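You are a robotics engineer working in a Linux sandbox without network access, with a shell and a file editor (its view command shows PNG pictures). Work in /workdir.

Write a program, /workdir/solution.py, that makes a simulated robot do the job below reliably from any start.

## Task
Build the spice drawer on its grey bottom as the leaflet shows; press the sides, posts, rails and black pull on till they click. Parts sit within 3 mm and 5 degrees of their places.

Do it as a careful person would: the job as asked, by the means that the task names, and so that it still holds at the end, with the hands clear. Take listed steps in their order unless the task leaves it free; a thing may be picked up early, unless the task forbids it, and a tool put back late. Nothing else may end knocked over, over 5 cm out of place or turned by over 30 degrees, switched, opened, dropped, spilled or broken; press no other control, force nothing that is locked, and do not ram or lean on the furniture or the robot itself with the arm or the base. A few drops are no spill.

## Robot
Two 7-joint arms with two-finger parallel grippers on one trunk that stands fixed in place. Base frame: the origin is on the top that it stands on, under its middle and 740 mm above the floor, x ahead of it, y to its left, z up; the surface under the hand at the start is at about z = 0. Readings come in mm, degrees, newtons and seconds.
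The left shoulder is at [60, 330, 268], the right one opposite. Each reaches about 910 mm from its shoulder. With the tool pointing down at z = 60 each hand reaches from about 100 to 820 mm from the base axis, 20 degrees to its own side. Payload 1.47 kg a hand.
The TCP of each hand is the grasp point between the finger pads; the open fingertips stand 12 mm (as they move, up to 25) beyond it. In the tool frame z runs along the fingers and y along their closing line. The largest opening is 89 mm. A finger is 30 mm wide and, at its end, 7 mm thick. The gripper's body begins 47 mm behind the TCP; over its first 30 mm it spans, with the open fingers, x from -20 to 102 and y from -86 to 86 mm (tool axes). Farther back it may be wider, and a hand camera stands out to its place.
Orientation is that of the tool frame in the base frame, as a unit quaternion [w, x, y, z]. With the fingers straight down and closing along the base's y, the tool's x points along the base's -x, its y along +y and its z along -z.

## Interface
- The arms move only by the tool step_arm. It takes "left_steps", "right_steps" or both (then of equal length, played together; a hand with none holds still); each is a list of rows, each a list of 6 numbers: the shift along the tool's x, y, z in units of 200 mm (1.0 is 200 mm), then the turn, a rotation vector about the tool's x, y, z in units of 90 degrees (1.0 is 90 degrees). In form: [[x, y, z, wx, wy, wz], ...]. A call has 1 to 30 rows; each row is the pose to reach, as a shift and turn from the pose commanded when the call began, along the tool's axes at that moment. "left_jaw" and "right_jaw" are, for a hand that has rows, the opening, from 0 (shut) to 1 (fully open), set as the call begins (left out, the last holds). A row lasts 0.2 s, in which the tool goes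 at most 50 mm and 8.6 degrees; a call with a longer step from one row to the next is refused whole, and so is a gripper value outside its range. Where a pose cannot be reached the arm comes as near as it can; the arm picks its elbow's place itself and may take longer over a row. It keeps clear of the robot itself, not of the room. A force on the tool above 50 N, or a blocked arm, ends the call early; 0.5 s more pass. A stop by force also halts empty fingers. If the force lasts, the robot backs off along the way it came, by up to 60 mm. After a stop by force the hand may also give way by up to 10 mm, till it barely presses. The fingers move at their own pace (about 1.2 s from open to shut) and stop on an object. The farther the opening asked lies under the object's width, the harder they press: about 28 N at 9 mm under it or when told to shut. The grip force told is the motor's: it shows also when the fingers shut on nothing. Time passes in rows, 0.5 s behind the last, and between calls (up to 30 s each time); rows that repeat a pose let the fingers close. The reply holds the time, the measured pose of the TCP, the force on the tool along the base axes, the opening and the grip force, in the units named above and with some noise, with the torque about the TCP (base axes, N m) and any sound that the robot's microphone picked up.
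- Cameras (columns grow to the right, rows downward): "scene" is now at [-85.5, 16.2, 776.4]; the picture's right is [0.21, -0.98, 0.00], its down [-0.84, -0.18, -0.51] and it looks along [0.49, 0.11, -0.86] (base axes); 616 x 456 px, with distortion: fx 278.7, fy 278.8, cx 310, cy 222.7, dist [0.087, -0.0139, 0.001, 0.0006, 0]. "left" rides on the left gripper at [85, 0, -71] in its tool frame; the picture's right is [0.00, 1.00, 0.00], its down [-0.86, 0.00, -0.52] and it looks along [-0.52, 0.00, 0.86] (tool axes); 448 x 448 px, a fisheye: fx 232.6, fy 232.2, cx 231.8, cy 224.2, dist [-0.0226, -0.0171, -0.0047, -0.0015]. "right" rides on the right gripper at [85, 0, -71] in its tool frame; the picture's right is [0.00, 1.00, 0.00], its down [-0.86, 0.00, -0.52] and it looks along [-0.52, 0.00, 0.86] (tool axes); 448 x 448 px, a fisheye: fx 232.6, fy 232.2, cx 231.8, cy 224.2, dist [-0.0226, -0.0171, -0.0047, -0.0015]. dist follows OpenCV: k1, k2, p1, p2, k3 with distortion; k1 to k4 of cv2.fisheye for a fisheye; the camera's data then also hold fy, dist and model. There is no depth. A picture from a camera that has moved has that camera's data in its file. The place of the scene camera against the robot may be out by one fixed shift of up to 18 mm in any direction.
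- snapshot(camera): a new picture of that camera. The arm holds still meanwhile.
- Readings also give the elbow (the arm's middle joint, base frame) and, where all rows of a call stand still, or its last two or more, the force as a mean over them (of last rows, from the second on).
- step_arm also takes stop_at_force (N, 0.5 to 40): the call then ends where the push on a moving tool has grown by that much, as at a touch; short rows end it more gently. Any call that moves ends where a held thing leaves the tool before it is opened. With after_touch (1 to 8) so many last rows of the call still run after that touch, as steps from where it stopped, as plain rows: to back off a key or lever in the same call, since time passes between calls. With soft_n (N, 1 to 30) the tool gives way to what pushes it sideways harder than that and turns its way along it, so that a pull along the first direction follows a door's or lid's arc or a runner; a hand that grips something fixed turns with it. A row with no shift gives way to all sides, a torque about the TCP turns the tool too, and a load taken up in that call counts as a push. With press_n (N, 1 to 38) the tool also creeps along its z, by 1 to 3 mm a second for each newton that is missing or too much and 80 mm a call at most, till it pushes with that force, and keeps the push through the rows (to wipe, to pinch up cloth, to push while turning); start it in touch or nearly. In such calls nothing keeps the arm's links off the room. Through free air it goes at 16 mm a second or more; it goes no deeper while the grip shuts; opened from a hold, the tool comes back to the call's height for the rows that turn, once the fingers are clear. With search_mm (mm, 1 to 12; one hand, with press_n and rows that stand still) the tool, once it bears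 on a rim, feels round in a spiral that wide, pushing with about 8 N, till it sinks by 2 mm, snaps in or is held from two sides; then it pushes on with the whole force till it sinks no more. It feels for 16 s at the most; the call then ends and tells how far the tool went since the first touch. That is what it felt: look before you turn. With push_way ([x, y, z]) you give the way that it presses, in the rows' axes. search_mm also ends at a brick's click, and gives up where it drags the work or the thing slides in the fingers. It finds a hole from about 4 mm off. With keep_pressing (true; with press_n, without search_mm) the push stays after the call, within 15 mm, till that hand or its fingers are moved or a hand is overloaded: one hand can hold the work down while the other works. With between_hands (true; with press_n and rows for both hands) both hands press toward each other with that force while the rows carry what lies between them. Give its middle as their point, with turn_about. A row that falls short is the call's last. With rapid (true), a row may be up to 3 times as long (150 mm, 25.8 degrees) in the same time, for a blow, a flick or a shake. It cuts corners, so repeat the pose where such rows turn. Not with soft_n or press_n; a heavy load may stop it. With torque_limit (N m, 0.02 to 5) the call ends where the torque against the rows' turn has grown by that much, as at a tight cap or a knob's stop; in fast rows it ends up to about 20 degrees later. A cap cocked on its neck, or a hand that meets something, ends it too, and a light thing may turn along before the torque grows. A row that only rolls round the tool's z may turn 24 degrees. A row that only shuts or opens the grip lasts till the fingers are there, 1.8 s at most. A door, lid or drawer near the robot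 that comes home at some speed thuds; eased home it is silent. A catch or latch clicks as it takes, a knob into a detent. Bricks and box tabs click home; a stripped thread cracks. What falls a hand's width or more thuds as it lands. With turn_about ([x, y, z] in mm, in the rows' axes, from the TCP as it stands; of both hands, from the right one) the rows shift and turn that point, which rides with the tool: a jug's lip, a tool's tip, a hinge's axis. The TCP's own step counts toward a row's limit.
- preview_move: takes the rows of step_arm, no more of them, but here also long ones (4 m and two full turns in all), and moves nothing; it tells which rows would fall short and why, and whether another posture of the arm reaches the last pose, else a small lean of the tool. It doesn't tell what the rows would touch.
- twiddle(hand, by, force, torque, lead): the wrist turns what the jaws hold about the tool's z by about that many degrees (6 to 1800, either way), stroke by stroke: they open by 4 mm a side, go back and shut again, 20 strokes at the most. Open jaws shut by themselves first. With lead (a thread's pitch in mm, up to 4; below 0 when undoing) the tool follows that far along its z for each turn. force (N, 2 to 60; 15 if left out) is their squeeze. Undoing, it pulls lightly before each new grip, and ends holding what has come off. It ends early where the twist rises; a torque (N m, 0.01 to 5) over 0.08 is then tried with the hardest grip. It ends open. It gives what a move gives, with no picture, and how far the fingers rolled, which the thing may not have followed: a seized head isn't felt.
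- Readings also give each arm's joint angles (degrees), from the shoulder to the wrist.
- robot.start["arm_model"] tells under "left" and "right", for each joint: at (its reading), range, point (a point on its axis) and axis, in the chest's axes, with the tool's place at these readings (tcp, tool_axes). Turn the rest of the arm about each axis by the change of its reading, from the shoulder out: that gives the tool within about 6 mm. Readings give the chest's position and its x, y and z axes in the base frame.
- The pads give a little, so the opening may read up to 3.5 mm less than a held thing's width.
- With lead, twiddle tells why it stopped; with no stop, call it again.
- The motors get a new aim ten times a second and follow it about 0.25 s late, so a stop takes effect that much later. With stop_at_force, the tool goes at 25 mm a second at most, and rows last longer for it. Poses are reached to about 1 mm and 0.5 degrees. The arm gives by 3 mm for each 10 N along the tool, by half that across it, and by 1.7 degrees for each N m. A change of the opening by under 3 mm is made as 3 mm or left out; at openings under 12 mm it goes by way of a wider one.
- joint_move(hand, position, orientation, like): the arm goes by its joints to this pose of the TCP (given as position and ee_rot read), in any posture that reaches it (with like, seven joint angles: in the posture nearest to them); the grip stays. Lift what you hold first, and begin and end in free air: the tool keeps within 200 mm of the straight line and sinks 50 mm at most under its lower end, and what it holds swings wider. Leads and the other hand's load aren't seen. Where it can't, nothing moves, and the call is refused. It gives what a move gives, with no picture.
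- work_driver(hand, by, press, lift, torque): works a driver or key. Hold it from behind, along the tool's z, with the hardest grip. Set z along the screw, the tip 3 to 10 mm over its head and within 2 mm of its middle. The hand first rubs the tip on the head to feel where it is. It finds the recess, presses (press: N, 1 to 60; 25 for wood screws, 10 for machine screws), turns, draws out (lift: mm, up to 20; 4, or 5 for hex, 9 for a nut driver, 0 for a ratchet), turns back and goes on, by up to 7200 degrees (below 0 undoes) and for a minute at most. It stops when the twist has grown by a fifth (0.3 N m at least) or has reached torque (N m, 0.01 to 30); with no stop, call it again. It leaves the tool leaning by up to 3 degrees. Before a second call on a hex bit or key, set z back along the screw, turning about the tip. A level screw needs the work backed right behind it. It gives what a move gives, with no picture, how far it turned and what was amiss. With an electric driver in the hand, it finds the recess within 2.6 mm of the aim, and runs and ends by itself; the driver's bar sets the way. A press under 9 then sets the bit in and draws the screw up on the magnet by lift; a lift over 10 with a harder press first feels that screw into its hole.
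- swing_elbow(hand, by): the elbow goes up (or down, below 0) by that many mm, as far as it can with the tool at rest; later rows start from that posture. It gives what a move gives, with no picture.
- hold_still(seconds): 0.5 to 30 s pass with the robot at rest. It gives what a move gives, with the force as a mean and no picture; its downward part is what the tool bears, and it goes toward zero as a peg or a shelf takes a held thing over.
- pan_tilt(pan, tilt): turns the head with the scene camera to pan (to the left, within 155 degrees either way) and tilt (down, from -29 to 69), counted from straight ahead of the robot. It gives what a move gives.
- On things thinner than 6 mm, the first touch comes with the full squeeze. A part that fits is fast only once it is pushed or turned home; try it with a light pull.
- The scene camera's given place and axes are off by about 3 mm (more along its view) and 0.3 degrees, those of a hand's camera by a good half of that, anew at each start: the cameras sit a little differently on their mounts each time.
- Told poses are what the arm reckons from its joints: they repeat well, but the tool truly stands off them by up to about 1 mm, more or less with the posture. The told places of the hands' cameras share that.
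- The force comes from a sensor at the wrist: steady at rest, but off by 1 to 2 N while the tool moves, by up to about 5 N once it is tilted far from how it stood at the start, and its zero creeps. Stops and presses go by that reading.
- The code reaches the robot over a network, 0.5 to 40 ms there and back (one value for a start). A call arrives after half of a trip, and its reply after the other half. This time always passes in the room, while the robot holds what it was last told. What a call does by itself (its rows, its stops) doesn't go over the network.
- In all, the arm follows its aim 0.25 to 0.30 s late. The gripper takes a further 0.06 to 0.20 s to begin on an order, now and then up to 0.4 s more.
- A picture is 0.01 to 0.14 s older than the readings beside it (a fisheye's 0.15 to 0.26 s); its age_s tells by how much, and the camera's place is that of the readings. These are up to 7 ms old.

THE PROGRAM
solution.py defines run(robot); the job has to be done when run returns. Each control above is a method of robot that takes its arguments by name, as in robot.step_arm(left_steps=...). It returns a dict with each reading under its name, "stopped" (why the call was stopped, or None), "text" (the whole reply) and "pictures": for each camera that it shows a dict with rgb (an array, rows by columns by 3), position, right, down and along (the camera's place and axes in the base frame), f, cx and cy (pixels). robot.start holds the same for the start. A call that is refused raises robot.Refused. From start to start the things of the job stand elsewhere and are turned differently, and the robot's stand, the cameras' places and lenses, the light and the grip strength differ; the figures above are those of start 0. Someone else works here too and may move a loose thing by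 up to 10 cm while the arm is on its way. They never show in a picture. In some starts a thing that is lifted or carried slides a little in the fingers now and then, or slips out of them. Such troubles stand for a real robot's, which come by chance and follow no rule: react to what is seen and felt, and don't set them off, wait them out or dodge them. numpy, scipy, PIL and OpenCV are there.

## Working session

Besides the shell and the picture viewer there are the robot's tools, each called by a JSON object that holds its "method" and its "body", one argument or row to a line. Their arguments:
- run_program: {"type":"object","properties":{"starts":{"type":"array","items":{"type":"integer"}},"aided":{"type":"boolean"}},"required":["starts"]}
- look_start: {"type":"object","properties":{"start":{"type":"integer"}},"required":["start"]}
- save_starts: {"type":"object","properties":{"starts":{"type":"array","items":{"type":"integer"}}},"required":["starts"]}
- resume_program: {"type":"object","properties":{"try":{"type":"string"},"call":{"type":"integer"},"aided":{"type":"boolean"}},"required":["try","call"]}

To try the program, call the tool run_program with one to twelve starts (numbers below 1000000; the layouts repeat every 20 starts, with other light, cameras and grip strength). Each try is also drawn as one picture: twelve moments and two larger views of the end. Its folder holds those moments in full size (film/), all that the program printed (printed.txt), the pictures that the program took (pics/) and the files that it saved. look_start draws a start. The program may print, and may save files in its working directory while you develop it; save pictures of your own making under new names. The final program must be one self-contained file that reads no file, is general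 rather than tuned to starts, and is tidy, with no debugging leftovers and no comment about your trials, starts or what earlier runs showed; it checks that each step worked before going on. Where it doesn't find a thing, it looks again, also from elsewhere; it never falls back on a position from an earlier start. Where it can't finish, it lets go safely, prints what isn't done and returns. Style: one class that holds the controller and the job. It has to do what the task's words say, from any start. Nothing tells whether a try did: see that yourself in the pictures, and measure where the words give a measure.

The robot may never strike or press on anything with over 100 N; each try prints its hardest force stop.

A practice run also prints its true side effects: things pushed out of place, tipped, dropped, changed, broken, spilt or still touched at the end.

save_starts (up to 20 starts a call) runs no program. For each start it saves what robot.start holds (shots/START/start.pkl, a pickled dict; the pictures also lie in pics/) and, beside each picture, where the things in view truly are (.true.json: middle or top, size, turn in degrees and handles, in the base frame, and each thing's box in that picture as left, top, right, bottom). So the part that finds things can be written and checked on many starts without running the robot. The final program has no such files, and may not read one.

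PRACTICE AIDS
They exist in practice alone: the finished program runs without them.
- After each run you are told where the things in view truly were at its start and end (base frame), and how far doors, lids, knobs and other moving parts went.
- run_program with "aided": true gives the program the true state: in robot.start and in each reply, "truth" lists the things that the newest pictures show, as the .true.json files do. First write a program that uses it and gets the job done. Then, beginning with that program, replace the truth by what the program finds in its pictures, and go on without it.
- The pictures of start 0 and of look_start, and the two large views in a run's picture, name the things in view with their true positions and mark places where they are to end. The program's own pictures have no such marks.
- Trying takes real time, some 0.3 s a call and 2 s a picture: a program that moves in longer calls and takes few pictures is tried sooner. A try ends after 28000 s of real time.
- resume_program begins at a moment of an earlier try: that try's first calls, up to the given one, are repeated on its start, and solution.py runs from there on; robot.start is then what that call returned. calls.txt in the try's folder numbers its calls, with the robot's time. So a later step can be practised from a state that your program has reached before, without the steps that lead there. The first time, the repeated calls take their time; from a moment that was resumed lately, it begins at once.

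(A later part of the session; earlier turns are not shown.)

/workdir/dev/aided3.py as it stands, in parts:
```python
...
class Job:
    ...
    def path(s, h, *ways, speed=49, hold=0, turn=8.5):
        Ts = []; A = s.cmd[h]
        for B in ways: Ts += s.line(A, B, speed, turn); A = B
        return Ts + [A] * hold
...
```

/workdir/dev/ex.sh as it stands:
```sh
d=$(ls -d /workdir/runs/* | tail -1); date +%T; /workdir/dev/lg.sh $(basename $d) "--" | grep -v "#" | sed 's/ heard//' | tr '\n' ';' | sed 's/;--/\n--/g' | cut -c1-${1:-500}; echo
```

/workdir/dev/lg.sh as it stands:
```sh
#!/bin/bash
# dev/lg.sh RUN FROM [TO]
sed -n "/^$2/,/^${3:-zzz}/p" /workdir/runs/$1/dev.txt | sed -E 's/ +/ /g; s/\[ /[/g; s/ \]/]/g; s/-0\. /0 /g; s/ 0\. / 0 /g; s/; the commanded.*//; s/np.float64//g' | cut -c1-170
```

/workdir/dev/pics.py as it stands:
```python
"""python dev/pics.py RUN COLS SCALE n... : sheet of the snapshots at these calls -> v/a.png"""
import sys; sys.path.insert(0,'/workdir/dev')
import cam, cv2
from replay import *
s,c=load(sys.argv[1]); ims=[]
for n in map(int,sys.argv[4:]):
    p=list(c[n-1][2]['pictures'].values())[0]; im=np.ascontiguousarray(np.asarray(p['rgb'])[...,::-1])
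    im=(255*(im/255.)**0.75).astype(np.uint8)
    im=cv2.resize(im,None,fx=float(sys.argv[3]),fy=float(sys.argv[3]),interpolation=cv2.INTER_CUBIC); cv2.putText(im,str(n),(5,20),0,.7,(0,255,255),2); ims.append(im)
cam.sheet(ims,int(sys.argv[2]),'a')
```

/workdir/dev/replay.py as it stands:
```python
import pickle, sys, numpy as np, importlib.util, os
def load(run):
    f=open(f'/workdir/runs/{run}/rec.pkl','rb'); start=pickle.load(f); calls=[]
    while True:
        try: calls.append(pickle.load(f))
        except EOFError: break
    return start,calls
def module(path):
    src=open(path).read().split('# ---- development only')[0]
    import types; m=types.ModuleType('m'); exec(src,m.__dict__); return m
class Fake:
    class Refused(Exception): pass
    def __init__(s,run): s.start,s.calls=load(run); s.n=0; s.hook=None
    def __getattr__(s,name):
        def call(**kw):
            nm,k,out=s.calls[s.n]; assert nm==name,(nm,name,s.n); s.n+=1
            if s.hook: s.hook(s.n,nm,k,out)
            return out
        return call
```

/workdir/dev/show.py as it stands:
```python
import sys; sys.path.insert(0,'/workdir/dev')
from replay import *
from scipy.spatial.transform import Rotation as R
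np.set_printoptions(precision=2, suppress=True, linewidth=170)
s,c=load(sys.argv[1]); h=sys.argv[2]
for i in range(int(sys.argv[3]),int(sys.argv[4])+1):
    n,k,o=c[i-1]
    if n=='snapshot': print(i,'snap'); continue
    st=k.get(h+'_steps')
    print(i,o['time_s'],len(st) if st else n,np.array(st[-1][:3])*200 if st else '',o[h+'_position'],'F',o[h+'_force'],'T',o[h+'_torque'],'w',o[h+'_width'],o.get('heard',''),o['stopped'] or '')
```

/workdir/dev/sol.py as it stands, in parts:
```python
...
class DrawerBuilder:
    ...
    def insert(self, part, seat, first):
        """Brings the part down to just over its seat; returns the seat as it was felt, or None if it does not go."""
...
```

{"method": "resume_program", "body": {
  "try": "018_start28",
  "call": 115,
  "aided": true
}}

```text
start 28: the program ran to its end; ended at 182 s after 18 calls; force stops 0; side effects: none; picture: runs/024_start28/film.png
truly, at the start (base frame, mm): drawer back middle [305.0, -182.0, 43.0], turned 0.0 degrees; oak drawer front middle [305.0, 599.0, 71.0], turned 180.0 degrees; oak divider middle [305.0, 402.0, 38.0], turned 0.0 degrees; oak divider middle [305.0, 442.0, 38.0], turned 0.0 degrees; oak divider middle [305.0, 482.0, 38.0], turned 0.0 degrees; walnut divider middle [305.0, -62.0, 38.0], turned 0.0 degrees; walnut divider middle [305.0, -102.0, 38.0], turned 0.0 degrees; walnut divider middle [305.0, -142.0, 38.0], turned 0.0 degrees; left drawer side middle [305.0, 360.0, 50.0], turned -90.0 degrees; right drawer side middle [305.0, -20.0, 50.0], turned -90.0 degrees; rail post middle [395.0, 535.0, 39.0], turned -90.0 degrees; rail post middle [440.0, 535.0, 39.0], turned -90.0 degrees; rail post middle [355.0, -235.0, 39.0], turned -90.0 degrees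; rail post middle [410.0, -235.0, 39.0], turned -90.0 degrees; gallery rail middle [255.0, 533.0, 34.0], turned -90.0 degrees; gallery rail middle [255.0, -282.0, 34.0], turned -90.0 degrees
truly, at the end (base frame, mm): drawer back middle [441.0, 169.0, 59.0], turned -90.0 degrees; oak drawer front middle [305.0, 599.0, 71.0], turned 180.0 degrees; oak divider middle [305.0, 402.0, 38.0], turned 0.0 degrees; oak divider middle [305.0, 442.0, 38.0], turned 0.0 degrees; oak divider middle [305.0, 482.0, 38.0], turned 0.0 degrees; walnut divider middle [305.0, -62.0, 38.0], turned 0.0 degrees; walnut divider middle [305.0, -102.0, 38.0], turned 0.0 degrees; walnut divider middle [305.0, -142.0, 38.0], turned 0.0 degrees; left drawer side middle [323.0, 294.0, 54.0], turned -90.0 degrees; right drawer side middle [323.0, 46.0, 54.0], turned -90.0 degrees; rail post middle [395.0, 535.0, 39.0], turned -90.0 degrees; rail post middle [440.0, 535.0, 39.0], turned -90.0 degrees; rail post middle [355.0, -235.0, 39.0], turned -90.0 degrees; rail post middle [410.0, -235.0, 39.0], turned -90.0 degrees; gallery rail middle [255.0, 533.0, 34.0], turned -90.0 degrees; gallery rail middle [255.0, -282.0, 34.0], turned -90.0 degrees
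```

```bash
/workdir/dev/ex.sh
```

```text
23:12:33
-- 0 18 base 0 (0, 0) (); snap 157.4; press [-0.2 0.2 0.1] F [-2. -4.3 22.9]; base [-0.1 0.2 0.2] F [0.4 0.9 4.1]; => J 2
-- 0 18 base 0 (0, 0) (); press [-0.7 -0.2 0.3] F [-2.2 -4.6 22.6]; base [-0.7 -0.1 0.4] F [-0.7 -0.6 7.]; => J 2
-- 0 18 base 0 (0, 0) (); press [-0.4 0.2 0.2] F [-2.1 -4. 22.6]; base [-0.3 0.2 0.3] F [-0.8 -0.6 6.9]; => J 2
-- 0 18 base 0 (0, 0) (); press [-0.1 -0.1 0.3] F [-2.2 -4.2 23.]; base [0. 0 0.4] F [-0.6 -0.2 7.1]; => J 2;
```

```bash
cd /workdir; dev/lg.sh 018_start40 "pull" | head -14 | cut -c1-200; python dev/show.py 018_start40 right 651 658 | cut -c1-120; python - <<'E'
import sys; sys.path.insert(0,'dev')
from replay import *
s,c=load('018_start40')
for i in (651,653,654,655): o=c[i-1][2]; print(i,o.get('right_ee_rot'),o.get('right_joint angles'),o.get('right_elbow'))
s,c=load('018_start24')
for i in (638,641,642,657): o=c[i-1][2]; print(i,o.get('right_position'),o.get('right_ee_rot'),o.get('right_joint angles'),o.get('right_elbow'))
print(s['arm_model']['right'])
E
sed -n 1,60p dev/kin.py
```

```text
pull 772.1 #650
 fit <genexpr> [-0.68 0.2 -0.49 0 0. -0.01] 0.71 32
 SHORT ["right hand out of reach, approached as far as the arm can: row 1 (row 1: the arm would meet the robot's body; short by 3.0 mm and 0.0 degrees)"]
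 fit <genexpr> [0.42 -0.08 -0.37 0 0. 0.21] 0.82 32
 SHORT ["right hand out of reach, approached as far as the arm can: row 2 (row 2: the arm would meet the robot's body; short by 7.0 mm and 0.0 degrees)"]
 fit <genexpr> [-0.36 -0.08 -0.37 0 0. -0.19] 0.84 32
 SHORT ["right hand out of reach, approached as far as the arm can: row 1 (row 1: the arm would meet the robot's body; short by 4.0 mm and 0.0 degrees)"]
 fit <genexpr> [-0.09 0.1 -0.25 0 0. 0.09] 0.83 32
 SHORT ["right hand out of reach, approached as far as the arm can: row 1 (row 1: the arm would meet the robot's body; short by 3.0 mm and 0.0 degrees)"]
 fit <genexpr> [0.05 0.38 -0.19 0 0. -0.15] 0.84 32
 SHORT ["right hand out of reach, approached as far as the arm can: row 1 (row 1: the arm would meet the robot's body; short by 3.0 mm and 0.0 degrees)"]
 fit <genexpr> [-0.25 -0.22 -0.04 0 0. 0.15] 0.87 32
 SHORT ["right hand out of reach, approached as far as the arm can: row 1 (row 1: the arm would meet the robot's body; short by 4.0 mm and 0.0 degrees)"]
651 775.3 11 [-127.73  264.02   91.39] [285.0, -283.4, 114.1] F [0.3, -0.5, 0.5] T [0.06, 0.04, -0.01] w 54.4  
652 snap
653 776.9 1 [-0.01 -0.2  43.99] [284.7, -283.5, 69.7] F [0.3, -0.6, 0.8] T [0.09, 0.03, -0.01] w 54.4  
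654 777.7 6 [ 0.  0. 27.] [284.7, -283.4, 68.5] F [0.3, -0.5, 0.8] T [0.05, 0.03, -0.01] w 54.4  
655 778.4 1 [0. 0. 0.] [284.8, -283.5, 68.5] F [0.4, -0.5, 0.7] T [0.06, 0.05, -0.01] w 54.4  
656 779.2 1 [  0.   0. -40.] [284.7, -283.2, 109.2] F [0.7, -0.6, 0.6] T [0.08, 0.11, -0.01] w 54.4  
657 781.3 8 [  0.   0. -30.] [285.3, -283.1, 138.6] F [0.3, -0.4, 1.0] T [0.05, 0.04, -0.01] w 54.4  
658 snap
651 [0.0, 0.998, 0.069, -0.001] [-114.8, 68.7, 122.6, 167.5, -54.0, 75.9, 46.4] [-10.0, -587.1, 401.1]
653 [0.001, 1.0, -0.001, 0.0] [-102.1, 98.9, 103.1, 168.0, -79.0, 101.5, 66.1] [49.1, -626.1, 234.9]
654 [0.0, 1.0, -0.001, 0.001] [-102.4, 98.9, 102.8, 168.2, -79.4, 101.3, 65.9] [47.0, -624.9, 234.0]
655 [0.0, 1.0, -0.001, 0.001] [-102.4, 98.9, 102.8, 168.2, -79.4, 101.3, 65.9] [47.0, -624.9, 234.0]
638 [283.9, -383.0, 113.0] [-0.001, 0.998, 0.07, -0.002] [-3.5, -42.7, -11.9, 171.9, -10.3, 50.8, -13.7] [-101.0, -331.1, 517.9]
641 [285.6, -382.7, 43.0] [-0.002, 1.0, -0.002, -0.001] [-4.8, -24.4, -11.9, 176.2, -10.1, 28.2, -6.7] [-14.9, -335.0, 556.0]
642 [285.5, -382.7, 43.0] [-0.002, 1.0, -0.002, -0.001] [-4.9, -24.4, -11.9, 176.3, -10.1, 28.2, -6.7] [-15.0, -333.9, 556.2]
657 [227.1, 20.8, 143.6] [0.0, -0.706, 0.708, -0.001] [-12.4, -31.4, 73.5, 139.0, 36.5, 56.8, 126.5] [-65.8, -251.0, 525.9]
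{'at': [-63.99, -26.8, 34.0, 121.27, 14.76, 81.75, 144.89], 'range': [[-175.0, 175.0], [-116.0, 118.0], [-175.0, 175.0], [-3.0, 181.0], [-175.0, 175.0], [-95.0, 178.0], [-175.0, 175.0]], 'point': [[60.0, -330.0, 0.0], [60.0, -330.0, 0.0], [2.1, -211.3, 261.6], [45.5, -233.3, 281.2], [342.9, -418.3, 306.1], [342.9, -418.3, 306.1], [405.1, -462.0, 209.0]], 'axis': [[0.0, 0.0, 1.0], [0.8987, 0.4386, 0.0], [-0.1977, 0.4052, 0.8926], [0.5262, 0.8121, -0.2521], [0.8095, -0.5692, -0.1439], [0.5751, 0.8181, -0.0001], [-0.0004, 0.0002, -1.0]], 'slides': [False, False, False, False, False, False, False], 'tcp': [405.0, -462.0, 59.2], 'tool_axes': [[-1.0, 0.0001, 0.0004], [0.0001, 1.0, 0.0002], [-0.0004, 0.0002, -1.0]]}
import pickle, numpy as np
from scipy.spatial.transform import Rotation as Rot
from scipy.optimize import least_squares
S=pickle.load(open('/workdir/shots/0/start.pkl','rb'))
def fk(h,q,S=S):
    m=S['arm_model'][h]; R=np.eye(3); t=np.array(S['chest position'],float); pts=[]
    for p,a,d in zip(m['point'],m['axis'],np.radians(np.array(q)-m['at'])):
        p=np.array(p); pts.append(R@p+t); r=Rot.from_rotvec(np.array(a)/np.linalg.norm(a)*d).as_matrix()
        t=t+R@(p-r@p); R=R@r
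    return R@np.array(m['tcp'])+t, R@np.array(m['tool_axes']).T, pts
def ik(h,p,R,q0,w=np.array([0,0,1,0,1,0,0])*.02):
    lim=np.array(S['arm_model'][h]['range']).T+np.array([[3],[-3]])
    def f(q):
        a,B,_=fk(h,q); return np.r_[a-p,Rot.from_matrix(B@R.T).as_rotvec()*300,(q-q0)*(w+.001)]
    s=least_squares(f,np.clip(q0,lim[0]+1,lim[1]-1),bounds=lim)
    return s.x,np.linalg.norm(s.fun[:6])
def tool(yaw): return Rot.from_euler('z',yaw,degrees=True).as_matrix()@np.diag([-1.,1,-1])
if __name__=='__main__':
    for kx,ky in [(355,120),(355,20),(305,20),(305,70),(305,220)]:
        print('layout',kx,ky)
        for n,h,x,y,z,yaw in [('front','left',0,438,120,180),('rail','left',-50,363,50,180),('oak','left',0,272,63,180),('side','left',0,190,83,180),('front+','left',-122,0,124,270),('rail','right',-50,-452,50,180),('pull','right',-70,-404,48,180),('waln','right',0,-312,63,180),('pull+','right',-129,0,135,90),('back+','right',136,0,87,90)]:
            p=np.array([kx+x,ky+y,z]); sg=1 if h=='left' else -1
            az=np.degrees(np.arctan2(330-sg*p[1],p[0]-60))
            best=None
            for j3 in (0,-30,30):
                q,e=ik(h,p,tool(yaw),np.array([az-j3,-20,j3,140,0,50,az+(90 if yaw!=180 else 0)]))
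                if best is None or e<best[1]-.5: best=(q,e)
            print('  ',n,h,p,best[0].round(),round(best[1],1),fk(h,best[0])[2][3].round())
```

```bash
cd /workdir; python - <<'E'
import sys; sys.path.insert(0,'dev')
from replay import *
for r in (24,40,32):
    s,c=load(f'018_start{r}')
    for h in ('left','right'):
        out=[]
        for i,(n,k,o) in enumerate(c):
            if n=='snapshot' and k['camera']==h:
                p=c[i-1][2]; out.append('%d/%d'%(p[h+'_joint angles'][2],p[h+'_elbow'][2]/10))
        print(r,h,' '.join(out))
    print([ (i+1,k['hand']) for i,(n,k,o) in enumerate(c) if n=='joint_move'])
E
```

```text
24 left 36/54 46/56 47/56 42/56 24/55 25/56 25/56 34/56 30/56 -8/55 -10/56 -10/56 59/45 63/46 26/55 28/56 55/53 55/54 25/55 25/56 61/55 59/56 19/55 20/56 55/56 51/56 11/56 11/56 41/53 34/51 11/56 11/55 29/56 32/56 5/53 4/55 37/56 34/55
24 right 50/56 39/55 64/54 30/55 34/56 42/56 37/56 10/55 13/56 44/52 42/51 25/56 27/56 53/55 48/54 20/56 23/56 79/56 59/55 15/56 17/56 73/53 73/55 -2/55 -1/56 33/55 28/54 -3/56 -2/55 19/55 17/56 -17/54 -17/55 23/56 20/56 -11/51 -11/54 68/50 -16/54 67/52
[(1, 'left'), (2, 'right')]
40 left 36/54 32/55 23/56 50/55 15/54 15/55 26/56 22/55 -14/56 -16/56 49/38 55/32 45/53 49/55 83/50 81/50 41/54 46/55 74/50 72/50 38/54 44/56 67/50 65/50 31/56 33/55 47/45 39/44 37/56 38/54 64/56 58/55 23/54 24/56 53/52 46/51
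40 right 51/52 31/52 64/48 46/56 50/56 54/54 56/56 30/55 35/56 43/47 39/46 39/56 40/55 44/51 117/47 106/52 89/53 123/52 149/53 128/55 137/54 120/56 152/55 145/54 120/47 98/51 124/56 127/55 110/48 85/49 68/49 74/51 118/38 105/40 77/54 100/55 122/40 120/24 120/25 120/24 120/24 120/25
[(1, 'left'), (2, 'right')]
32 left 36/54 22/52 8/54 43/50 1/52 0/54 13/53 10/52 -29/56 -35/56 37/38 39/40 -31/53 -39/55 9/55 8/55 -34/54 -42/55 5/54 4/54 -39/55 -45/56 0/53 -1/53
32 right 51/48 34/48 64/43 71/56 65/55 58/51 65/53 121/50 110/52 125/41 125/39 67/56 59/54 46/47 42/47 60/55 65/55 112/45 113/45 53/55 66/56 67/56 68/56 68/56 69/56 70/56
[(1, 'left'), (2, 'right')]
```

```bash
cd /workdir; python dev/show.py 018_start37 right 50 56 | cut -c1-200; dev/lg.sh 018_start37 "right side" | tail -8;  python dev/pics.py 018_start37 3 1.3 52 54 56
```

```text
50 70.6 1 [0. 0. 0.] [305.2, -120.4, 82.1] F [0.0, 0.0, -0.1] T [0.0, 0.01, 0.0] w 14.0  
51 71.5 2 [  0.   0. -16.] [304.5, -121.3, 97.1] F [0.1, -0.3, -3.7] T [0.03, -0.01, 0.0] w 14.0  
52 snap
53 72.9 8 [ 17.92 -86.62 -22.98] [316.4, -67.7, 177.2] F [0.1, -0.4, 0.0] T [0.05, 0.02, 0.01] w 0.0  stopped in row 4 (right hand): the held thing left the tool; the commanded pose is now the measure
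54 snap
55 74.5 5 [ 13.78   1.03 -52.74] [330.4, -67.5, 229.9] F [-0.6, -0.1, -0.2] T [0.01, -0.08, 0.0] w 88.8  
56 snap
 fit <genexpr> [0.12 -0.62 -0.19 0 0. -0.] 0.84 78
 mount right [1.03 0.43 -2.26 -0.14 0.12 0.08]
 held #52 True kept 0.75 [-0.16 -0.36] slid 0.81 [-0.19 3.48 1.45]
 TRUE right drawer side [-0.5 0.3 -32.8] tilt 1 size [14.0, 260.0, 66.0] z [32.0, 98.0]
 STOP stopped in row 4 (right hand): the held thing left the tool
 held: LOST
 TRUE right drawer side [-13.2 -72.1 -126.2] tilt 45 size [14.0, 260.0, 66.0] z [23.0, 80.0]
LOST right side #54
```

View /workdir/v/a.png

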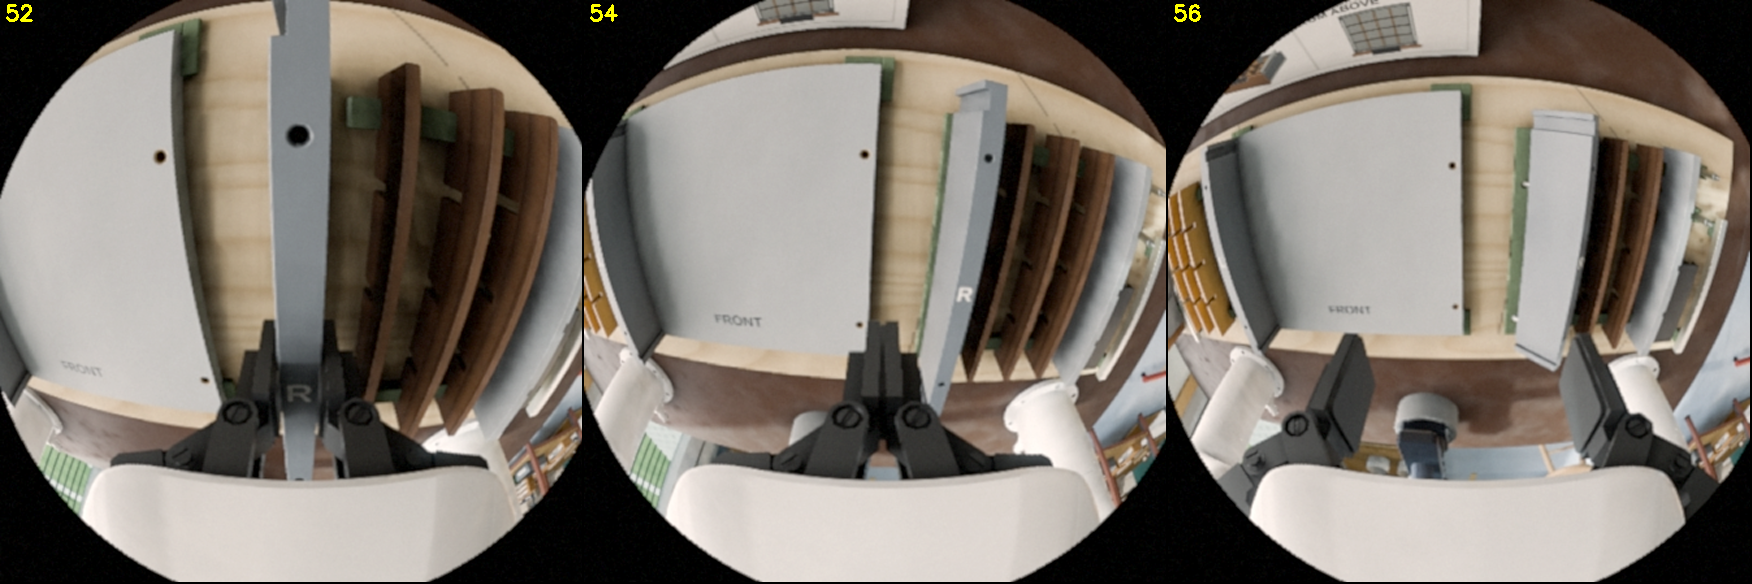

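```bash
cd /workdir; ls; ls dev; wc -l dev/sol.py; sed -n 1,400p dev/sol.py
```

```text
dev
pics
runs
shots
solution.py
start0
v
aided.py
aided2.py
aided3.py
ba.py
base.py
bench.py
cal0.npy
cam.py
data.py
e1.py
e2.py
e3.py
e4.py
e5.py
e6.py
ex.sh
kin.py
lg.sh
log.sh
pics.py
rec.py
replay.py
show.py
sol.py
sol_v1.py
sol_v2.py
sol_v3.py
state.pkl
state.py
t1.py
t2.py
t3.py
t4.py
t5.py
t6.py
t7.py
t8.py
views.py
vis.py
x1.py
x2.py
780 dev/sol.py
"""Builds the spice drawer from its kit, in the leaflet's order.

Parts are found by fitting their outlines to the hand cameras' pictures, and go in by feel.
Lengths are in mm, angles in degrees, forces in N. A part's frame sits in the middle of its top
face with x along it; the drawer's frame is that of its bottom, x to the back and y to the left.
"""
import itertools
import math
from collections import namedtuple
from types import SimpleNamespace as Record

import cv2
import numpy as np
from numpy.linalg import inv, norm
from scipy.optimize import least_squares
from scipy.spatial.transform import Rotation


def pose(x=0.0, y=0.0, z=0.0, roll=0.0, pitch=0.0, yaw=0.0):
    T = np.eye(4)
    T[:3, :3] = Rotation.from_euler('xyz', [roll, pitch, yaw], degrees=True).as_matrix()
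    T[:3, 3] = x, y, z
    return T


def figures(T):
    """The six numbers that pose() takes."""
    return np.r_[T[:3, 3], Rotation.from_matrix(T[:3, :3]).as_euler('xyz', degrees=True)]


def moved(T, points):
    return points @ T[:3, :3].T + T[:3, 3]


def raised(T, by):
    return pose(z=by) @ T


def at_height(T, z):
    return raised(T, z - T[2, 3])


def turned(T, yaw):
    """T turned about the vertical through its own origin."""
    return pose(*T[:3, 3], yaw=yaw) @ pose(*-T[:3, 3]) @ T


def levelled(T):
    return pose(*figures(T) * [1, 1, 1, 0, 0, 1])


def line(A, B, step=49.0, turn=8.5):
    """Poses from A to B, at most step and turn apart."""
    spin = Rotation.from_matrix(A[:3, :3].T @ B[:3, :3]).as_rotvec()
    count = max(1, math.ceil(max(norm(B[:3, 3] - A[:3, 3]) / step, np.degrees(norm(spin)) / turn)))
    poses = []
    for share in np.arange(1, count + 1) / count:
        T = A + (B - A) * share
        T[:3, :3] = A[:3, :3] @ Rotation.from_rotvec(spin * share).as_matrix()
        poses.append(T)
    return poses


def stroke(a, b):
    """An edge, cut into short strokes of seven points each."""
    a, b = np.array(a, float), np.array(b, float)
    length = norm(b - a)
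    trim = (b - a) * min(1 / length, 0.25)
    return np.linspace(a + trim, b - trim, 7 * math.ceil(length / 10)).reshape(-1, 7, 3)


def board(x0, x1, y0, y1, z=0.0, grooves=(), depth=0.0, height=0.0):
    """The edges of a board's top face and of the upright grooves (from, to) in its y0 face."""
    cuts = [c for a, b in grooves for c in ((a, y0, z), (a, y0 + depth, z), (b, y0 + depth, z), (b, y0, z))]
    corners = [(x0, y0, z)] + cuts + [(x1, y0, z), (x1, y1, z), (x0, y1, z)]
    uprights = [stroke((x, y0, z), (x, y0, z - height)) for groove in grooves for x in groove if height]
    return [stroke(a, b) for a, b in zip(corners, corners[1:] + corners[:1])] + uprights


def ring(x, y, z, radius):
    angle = np.linspace(0, 2 * np.pi, 56, endpoint=False).reshape(8, 7)
    return [np.stack([x + radius * np.cos(angle), y + radius * np.sin(angle), z + 0 * angle], -1)]


def shape(edges, *boxes, mirror=1):
    """Edges to look for, and boxes (x0, x1, y0, y1, z0, z1) that hide what lies behind them."""
    flip = np.array([1, mirror, 1])
    return Record(strokes=np.concatenate(edges) * flip, boxes=np.sort(np.reshape(boxes, (-1, 3, 2)) * flip[:, None]))


SLOTS = [(x - 3.3, x + 3.3) for x in (-58.5, 0, 58.5)]
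BOTTOM = shape(board(-130, 130, -131, 131) + [r for x in (-90, 60) for y in (-124, 124) for r in ring(x, y, 0, 3.2)],
               (-130, 130, -131, 131, -16, 0))
LEFT_SIDE, RIGHT_SIDE = (
    shape(board(-130, 130, -7, 7, 0, [(-121.2, -112.8), (111.7, 124.3)], 4) + ring(-85, 0, 0, 2.6) + ring(85, 0, 0, 2.6),
          (-130, 130, -7, 7, -56, 0), mirror=m) for m in (1, -1))
BACK = shape(board(-120.5, 120.5, -6, 6, 0, SLOTS, 3, 40), (-120.5, 120.5, -6, 6, -56, 0))
FRONT = shape(board(-145, -60.5, -9, 9) + board(60.5, 145, -9, 9) + [stroke((-60, y, -2.5), (60, y, -2.5)) for y in (-9, 9)]
              + board(-120.5, 120.5, -26.7, -19.1, -39, SLOTS, 3, 40),
              (-145, 145, -9, 9, -103, -2.5), (-145, -60.5, -9, 9, -3, 0), (60.5, 145, -9, 9, -3, 0),
              (-120.5, 120.5, -26.7, -19.1, -95, -39))
OAK = shape([e for a, b in ((-115, -59.4), (-52.6, -3.4), (3.4, 52.6), (59.4, 115)) for e in board(a, b, -3, 3)],
            (-115, 115, -3, 3, -45, 0))
WALNUT = shape(board(-116.5, 116.5, -3, 3), (-116.5, 116.5, -3, 3, -45, 0))
POST = shape(ring(0, 0, 0, 2.25) + ring(0, 0, -7, 5) + [stroke((0, y, -8), (0, y, -32)) for y in (-5, 5)],
             (-3.5, 3.5, -3.5, 3.5, -32, -7))
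RAIL = shape(board(-105, 105, -6, 6), (-105, 105, -6, 6, -13, 0))
PULL = shape(board(-60, 60, -19, 19), (-60, 60, -19, 19, -14.5, 0))

BOTTOM_TOP = 31.0
DOWN = pose(roll=180)
SIGN = {'left': 1, 'right': -1}
OTHER = {'left': 'right', 'right': 'left'}
SHOULDER = {hand: np.array([60, 330 * sign]) for hand, sign in SIGN.items()}
FULL_OPENING = 89.0
FINGERTIPS = 24.5
PAD_MIDDLE = 12.0
TRAVEL_HEIGHT = 185.0
USUAL_MISS = np.array([0.6, 0.6, 0.6, 0.3, 0.3, 0.3])
ENDS = np.array([-1, 1])
ZIGZAG = [(0, y) for y in (0.8, 1.6, 0.4, -0.6, -1.4, -2.2, -1, 0, 1, 2, 2.8, 1.6, 0.4, -0.8, -2, -3, -1.5, 0, 1.5)]
LENGTHWISE = [(x, 0) for x in (0.6, -0.6, 1.2, -1.2, 0.3, -0.3, 1.8, -1.8, 0.9, -0.9, 2.4, -2.4)]
RINGS = [(0, 0)] + [(r * math.cos(a), r * math.sin(a)) for r, n in ((1.4, 6), (2.7, 10)) for a in np.arange(n) * 2 * np.pi / n]

Gate = namedtuple('Gate', 'height edge half rubs short', defaults=[0, 0, RINGS, 0])


def leaflet():
    """The parts in the order in which they go in.

    rack and seat are a part's places in the kit and in the drawer, both in the drawer's frame; grasp is
    the TCP's x and z on it; guides are the parts that it goes into; clicks are the x at which it is pressed on.
    At a gate it has to find its way into something: it is then height over its seat, and its leading edge,
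    at z = edge, reaches half to either side. rubs are the offsets at which the way in is felt for, and short
    is how far one end can keep off its wall.
    """
    parts = []

    def add(name, form, hand, rack, seat, width, grasp, gates, guides, clicks=()):
        parts.append(Record(name=name, shape=form, hand=hand, rack=pose(*rack), seat=seat, width=width, grasp=grasp,
                            gates=gates, guides=guides, clicks=clicks, place=None, done=False))

    add('left side', LEFT_SIDE, 'left', (-18, 190, 52), pose(0, 124, 56), 14, (0, 0), [Gate(9.5)], ('bottom',), [0])
    add('right side', RIGHT_SIDE, 'right', (-18, -190, 52), pose(0, -124, 56), 14, (0, 0), [Gate(9.5)], ('bottom',), [0])
    add('back', BACK, 'right', (-18, -352, 40), pose(118, 0, 56, yaw=-90), 12, (0, -10), [Gate(56, -56, 120, ZIGZAG, 1.5)], ('side',))
    add('front', FRONT, 'left', (-18, 438, 91), pose(-139.9, 0, 95, yaw=90), 18, (0, -10), [Gate(56, -95, 120, ZIGZAG, 1.5)], ('side',))
    for n in range(3):
        add(f'oak divider {n + 1}', OAK, 'left', (-18, 232 + 40 * n, 29), pose(-0.4, 58.5 * (n - 1), 45),
            6, (0, -8), [Gate(56, -45, 114, ZIGZAG, 0.9)], ('back', 'front'))
    for n in range(3):
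        add(f'walnut divider {n + 1}', WALNUT, 'right', (-18, -232 - 40 * n, 29), pose(55.6 - 56 * n, 0, 45, yaw=-90),
            6, (29, -8), [Gate(56, -45, 116, [(0, 0)] * 5, 3), Gate(45, -45, 58.5, LENGTHWISE), Gate(22.5, -22.5, 58.5, ZIGZAG)], ('oak', 'side'))
    for n, (hand, x, y) in enumerate((('right', 32, -405), ('right', 87, -405), ('left', 72, 365), ('left', 117, 365))):
        add(f'post {n + 1}', POST, hand, (x, y, 28), pose(170 * (n % 2) - 85, 124 * SIGN[hand], 88),
            10, (0, 0), [Gate(8)], (f'{hand} side',), [0])
    for hand, y in (('left', 363), ('right', -452)):
        add(f'{hand} rail', RAIL, hand, (-68, y, 9), pose(0, 124 * SIGN[hand], 94),
            12, (0, 4), [Gate(7)], (f'{hand} side',), [0, -70, 70])
    add('pull', PULL, 'right', (-88, -403, 8.3), pose(-146.9, 0, 95, yaw=-90), 38, (0, 4), [Gate(12)], ('front',), [0])
    return parts


def project(view, points, eye=None):
    eye = view.eye if eye is None else eye
    q = (points - eye[:3, 3]) @ eye[:3, :3]
    radius = np.hypot(q[..., 0], q[..., 1]) + 1e-9
    angle = np.arctan2(radius, q[..., 2])
    bent = angle * np.polyval(view.lens, np.minimum(angle, 1.2) ** 2)
    return q[..., :2] * (bent / radius)[..., None] * view.focal + view.centre


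def in_sight(view, points, solids):
    """Which points lie in the picture with neither the gripper nor one of the solids before them."""
    uv = project(view, points)
    size = view.image.shape[0]
    free = (norm(uv - view.centre, axis=-1) < 0.482 * size) & (uv[..., 1] < 0.78 * size) & (uv[..., 0] < size - 5)
    for T, boxes in solids + [view.fingers]:
        start = moved(inv(T), points)[..., None, :]
        way = moved(inv(T), view.eye[:3, 3]) - start + 1e-9
        a, b = (boxes[..., 0] + 0.9 - start) / way, (boxes[..., 1] - 0.9 - start) / way
        enter, leave = np.minimum(a, b).max(-1), np.maximum(a, b).min(-1)
        free &= ~((enter < leave) & (leave > 0) & (enter < 1)).any(-1)
    return free


def colours(view, uv):
    flat = uv.reshape(-1, uv.shape[-2], 2).astype(np.float32)
    return cv2.remap(view.image, flat, None, cv2.INTER_CUBIC).reshape(*uv.shape[:-1], 3)


def sureness(slope, colour):
    """How surely a change of colour per pixel is an edge, from 0 to 1."""
    return slope ** 2 / (slope ** 2 + (2.5 + 0.025 * colour.mean(-1)) ** 2)


def edges_near(view, strokes, reach):
    """For each stroke: its pixel and normal, and the offsets and weights of the edges along that normal."""
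    uv = project(view, strokes)
    along = np.gradient(uv, axis=1)
    normal = along[..., ::-1] * [1, -1] / (norm(along, axis=-1, keepdims=True) + 1e-9)
    steps = np.arange(-2 * reach - 2, 2 * reach + 3) / 2
    profile = colours(view, uv[:, :, None] + normal[:, :, None] * steps[:, None]).mean(1)
    slope = norm(profile[:, 2:] - profile[:, :-2], axis=-1)
    a, b, c = slope[:, :-2], slope[:, 1:-1], slope[:, 2:]
    peak = (b > a) & (b >= c)
    offset = steps[2:-2] + np.where(peak, (c - a) / (4 * (2 * b - a - c) + 1e-9), 0)
    return uv[:, 3], normal[:, 3], offset, peak * sureness(b, profile[:, 2:-2])


def fit(view, strokes, T, span, slack, solids):
    """The pose near T that lays the strokes on the picture's edges, and the share of them that are there.

    For each of the six figures of a pose, span is how far to search and slack how far it is apt to be off.
    """
    slack = np.array(slack) + 1e-9
    strokes = strokes[in_sight(view, moved(T, strokes[:, ::3]), solids).all(1)]
    if len(strokes) < 5:
        return Record(pose=T, score=0.0)

    def rates(q, normal):
        uv = [project(view, moved(T @ pose(*q + d), strokes[:, 3])) for d in np.eye(7, 6) / 10]
        return 10 * ((uv[:6] - uv[6]) * normal).sum(-1).T

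    q = np.zeros(6)
    if any(span):
        J = rates(q, edges_near(view, moved(T, strokes), 1)[1])
        reach = int(min(45, np.abs(J * span).sum(1).max() + 3))
        offset, weight = edges_near(view, moved(T, strokes), reach)[2:]
        bins = np.arange(-2 * reach, 2 * reach + 1) / 2
        counts = np.minimum(np.ceil(np.percentile(np.abs(J), 97, axis=0) * span), 18).astype(int)
        grid = np.array(list(itertools.product(*[np.linspace(-s, s, 2 * n + 1) if n else [0] for s, n in zip(span, counts)])))
        total = -0.5 * ((grid / slack) ** 2).sum(1)
        for j, o, w in zip(J, offset, weight):
            total += np.interp(grid @ j, bins, (w * np.exp(-(bins[:, None] - o) ** 2 / 1.6)).max(1), 0, 0)
        q = grid[total.argmax()]
    for width in (1.2, 0.8, 0.6, 0.5):
        uv, normal, offset, weight = edges_near(view, moved(T @ pose(*q), strokes), 3)
        best = np.arange(len(uv)), (weight * np.exp(-offset ** 2 / 3)).argmax(1)
        offset, weight = offset[best], weight[best]
        J, step = rates(q, normal) * slack, np.zeros(6)
        for _ in range(4):
            trust = weight / (1 + ((offset - J @ step) / width) ** 2) ** 2 / 0.5 ** 2
            step = np.linalg.solve((J.T * trust) @ J + np.eye(6), (J.T * trust) @ offset - q / slack)
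        q = q + step * slack
    hits = weight * np.exp(-(offset - J @ step) ** 2 / 1.5)
    return Record(pose=T @ pose(*q), score=hits.mean(), hits=hits, strokes=strokes, trust=trust, normal=normal,
                  seen=uv + normal * offset[:, None])


def sweep(view, form, T, reach, yaws, cell):
    """Level poses within reach of T at which the picture shows something like the form's top, best first."""
    strokes = form.strokes[np.abs(form.strokes[..., 2]).max(1) < 3]
    inner = int(reach / cell)
    outer = inner + int(norm(strokes, axis=-1).max() / cell) + 2
    x, y = np.mgrid[-outer:outer + 1, -outer:outer + 1] * cell
    plane = np.stack([x, y, 0 * x], -1) + T[:3, 3]
    flat = cv2.GaussianBlur(colours(view, project(view, plane)), (0, 0), 0.8)
    free = in_sight(view, plane, [])
    dx, dy = np.gradient(flat, axis=(0, 1))
    maps = [free * sureness(0.6 * norm(dx * math.sin(a) - dy * math.cos(a), axis=-1), flat) for a in np.arange(12) * np.pi / 12]
    found = []
    for yaw in yaws:
        turn = turned(T, yaw)[:3, :3]
        total = 0
        for points in strokes @ turn.T:
            way = points[-1] - points[0]
            i, j = np.rint(points[3, :2] / cell).astype(int) + outer - inner
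            total = total + maps[round(math.atan2(way[1], way[0]) * 12 / np.pi) % 12][i:i + 2 * inner + 1, j:j + 2 * inner + 1]
        for i, j in np.argwhere((total == cv2.dilate(total, np.ones((5, 5)))) & (total > 0.8 * total.max())):
            found.append((total[i, j], pose((i - inner) * cell, (j - inner) * cell) @ turned(T, yaw)))
    return [T for _, T in sorted(found, key=lambda item: -item[0])[:8]]


class DrawerBuilder:
    """Drives the two arms and builds the drawer. A step that cannot be done raises RuntimeError."""

    def __init__(self, robot):
        self.robot = robot
        self.reply = robot.start
        self.aim = {}
        self.mount = {hand: np.eye(4) for hand in SIGN}
        self.sightings = {hand: [] for hand in SIGN}
        self.parts = leaflet()
        self.drawer = {}
        self.held = None
        self.rest = dict.fromkeys(SIGN, 0)
        self.joints = 0

    # Moving

    def tool(self, hand):
        T = pose(*self.reply[f'{hand}_position'])
        T[:3, :3] = Rotation.from_quat(np.roll(self.reply[f'{hand}_ee_rot'], -1)).as_matrix()
        return T

    def settle(self, hand):
        """With the tool at rest in free air: takes its aim to be where it is, but for half of a small miss."""
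        miss = figures(inv(self.aim[hand]) @ self.tool(hand))
        self.aim[hand] = self.aim[hand] @ pose(*miss - miss.clip(-USUAL_MISS, USUAL_MISS) / 2)

    def load(self, hand):
        """Force and torque on the tool, less what they were at rest."""
        force = self.reply.get(f'{hand}_mean force', self.reply[f'{hand}_force'])
        return np.r_[force, self.reply[f'{hand}_torque']] - self.rest[hand]

    def tare(self, hand):
        self.rest[hand] = self.rest[hand] + self.load(hand)

    def take(self, reply):
        """Keeps a reply and counts the closed joints by ear: they snap as they close and pop as they open."""
        self.reply = reply
        sounds = str(reply.get('heard', ''))
        self.joints += sounds.count('snap') - sounds.count('pop')

    def play(self, paths, jaws=None, **options):
        """Takes each hand along its poses; tells whether the way was gone to its end."""
        length = max(map(len, paths.values()))
        for start in range(0, length, 30):
            call = {f'{hand}_jaw': min(1.0, opening / FULL_OPENING) for hand, opening in (jaws or {}).items()}
            for hand, path in paths.items():
                poses = (path + path[-1:] * length)[start:min(start + 30, length)]
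                steps = [inv(self.aim[hand]) @ T for T in poses]
                call[f'{hand}_steps'] = [np.r_[T[:3, 3] / 200, Rotation.from_matrix(T[:3, :3]).as_rotvec(degrees=True) / 90].tolist()
                                         for T in steps]
                self.aim[hand] = poses[-1]
            self.take(self.robot.step_arm(**call, **options))
            if self.reply['stopped']:
                self.aim.update({hand: self.tool(hand) for hand in paths})
                return False
        return 'out of reach' not in self.reply['text']

    def route(self, hand, *goals, step=49.0, turn=8.5, hold=0):
        ends = (self.aim[hand],) + goals
        return [T for A, B in zip(ends, goals) for T in line(A, B, step, turn)] + [ends[-1]] * hold

    def go(self, hand, *goals, step=49.0, turn=8.5, hold=0, **options):
        return self.play({hand: self.route(hand, *goals, step=step, turn=turn, hold=hold)}, **options)

    def set_jaw(self, hand, opening):
        self.go(hand, hold=1, jaws={hand: opening})

    def unwind(self, hand, T):
        """Brings the arm to T in its plain posture, elbow up."""
        way = T[:2, 3] - SHOULDER[hand]
        azimuth = math.degrees(math.atan2(-SIGN[hand] * way[1], way[0]))
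        roll = azimuth + SIGN[hand] * math.degrees(math.atan2(T[1, 0], T[0, 0]))
        self.take(self.robot.joint_move(hand=hand, position=T[:3, 3].tolist(), like=[azimuth, -25, 0, 140, 0, 65, roll],
                                        orientation=np.roll(Rotation.from_matrix(T[:3, :3]).as_quat(), 1).tolist()))
        self.aim[hand] = self.tool(hand) if self.reply['stopped'] else T

    def parking(self, hand):
        middle = self.drawer[hand][1, 3] if self.drawer else 0
        return pose(340, SIGN[hand] * max(420, SIGN[hand] * middle + 380), 280) @ DOWN

    def way_home(self, hand):
        return self.route(hand, at_height(self.aim[hand], max(TRAVEL_HEIGHT, self.aim[hand][2, 3])), self.parking(hand))

    def travel(self, hand, T, opening=None, height=TRAVEL_HEIGHT):
        """Goes up to height, over and down to T, while the other hand gets out of the way."""
        other = OTHER[hand]
        if abs(self.aim[other][1, 3] - T[1, 3]) < 250 or self.aim[other][2, 3] < 100:
            self.play({other: self.way_home(other)})
        over = at_height(T, max(height, T[2, 3]))
        paths = {hand: self.route(hand, at_height(self.aim[hand], max(height, self.aim[hand][2, 3])), over, T, hold=2)}
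        if norm(self.aim[other][:3, 3] - self.parking(other)[:3, 3]) > 30:
            paths[other] = self.way_home(other)
        if not self.play(paths, None if opening is None else {hand: opening}):
            if self.held and not self.holding(self.held):
                return
            self.unwind(hand, raised(over, 50))
            if not self.go(hand, T, hold=2):
                raise RuntimeError(f'the {hand} hand cannot get to its place')
        self.settle(hand)

    # Seeing

    def look(self, hand):
        picture = self.robot.snapshot(camera=hand)['pictures'][hand]
        eye = pose(*picture['position'])
        eye[:3, :3] = Rotation.from_matrix(np.transpose([picture[k] for k in ('right', 'down', 'along')])).as_matrix()
        pad = self.reply[f'{hand}_width'] / 2
        fingers = [(-x, x, side * (pad + 0.3), side * y, z0, z1) for side in (1, -1)
                   for x, y, z0, z1 in ((17, pad + 10, -40, 26), (19, pad + 19, -47, 8), (21, 86, -60, -22))]
        return Record(hand=hand, image=cv2.GaussianBlur(np.float32(picture['rgb']), (0, 0), 0.6), told=eye, eye=eye @ self.mount[hand],
                      focal=np.array([picture['f'], picture['fy']]), centre=np.array([picture['cx'], picture['cy']]),
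                      lens=np.r_[picture['dist'][::-1], 1], tool=self.tool(hand),
                      fingers=(self.tool(hand), np.sort(np.reshape(fingers, (-1, 3, 2)))))

    def solids(self, view, but=None):
        """Where the parts are, as far as they can hide something."""
        def place(part):
            if part is self.held:
                return view.tool @ inv(part.grip)
            return self.drawer[view.hand] @ part.seat if part.done else part.place

        return [(place(part), part.shape.boxes) for part in self.parts if part is not but]

    def find_bottom(self):
        for hand, x, y in (('left', 330, 100), ('right', 330, -130), ('left', 330, 330), ('left', 440, 60), ('right', 330, -360)):
            self.travel(hand, pose(x, y, 270) @ DOWN, FULL_OPENING)
```

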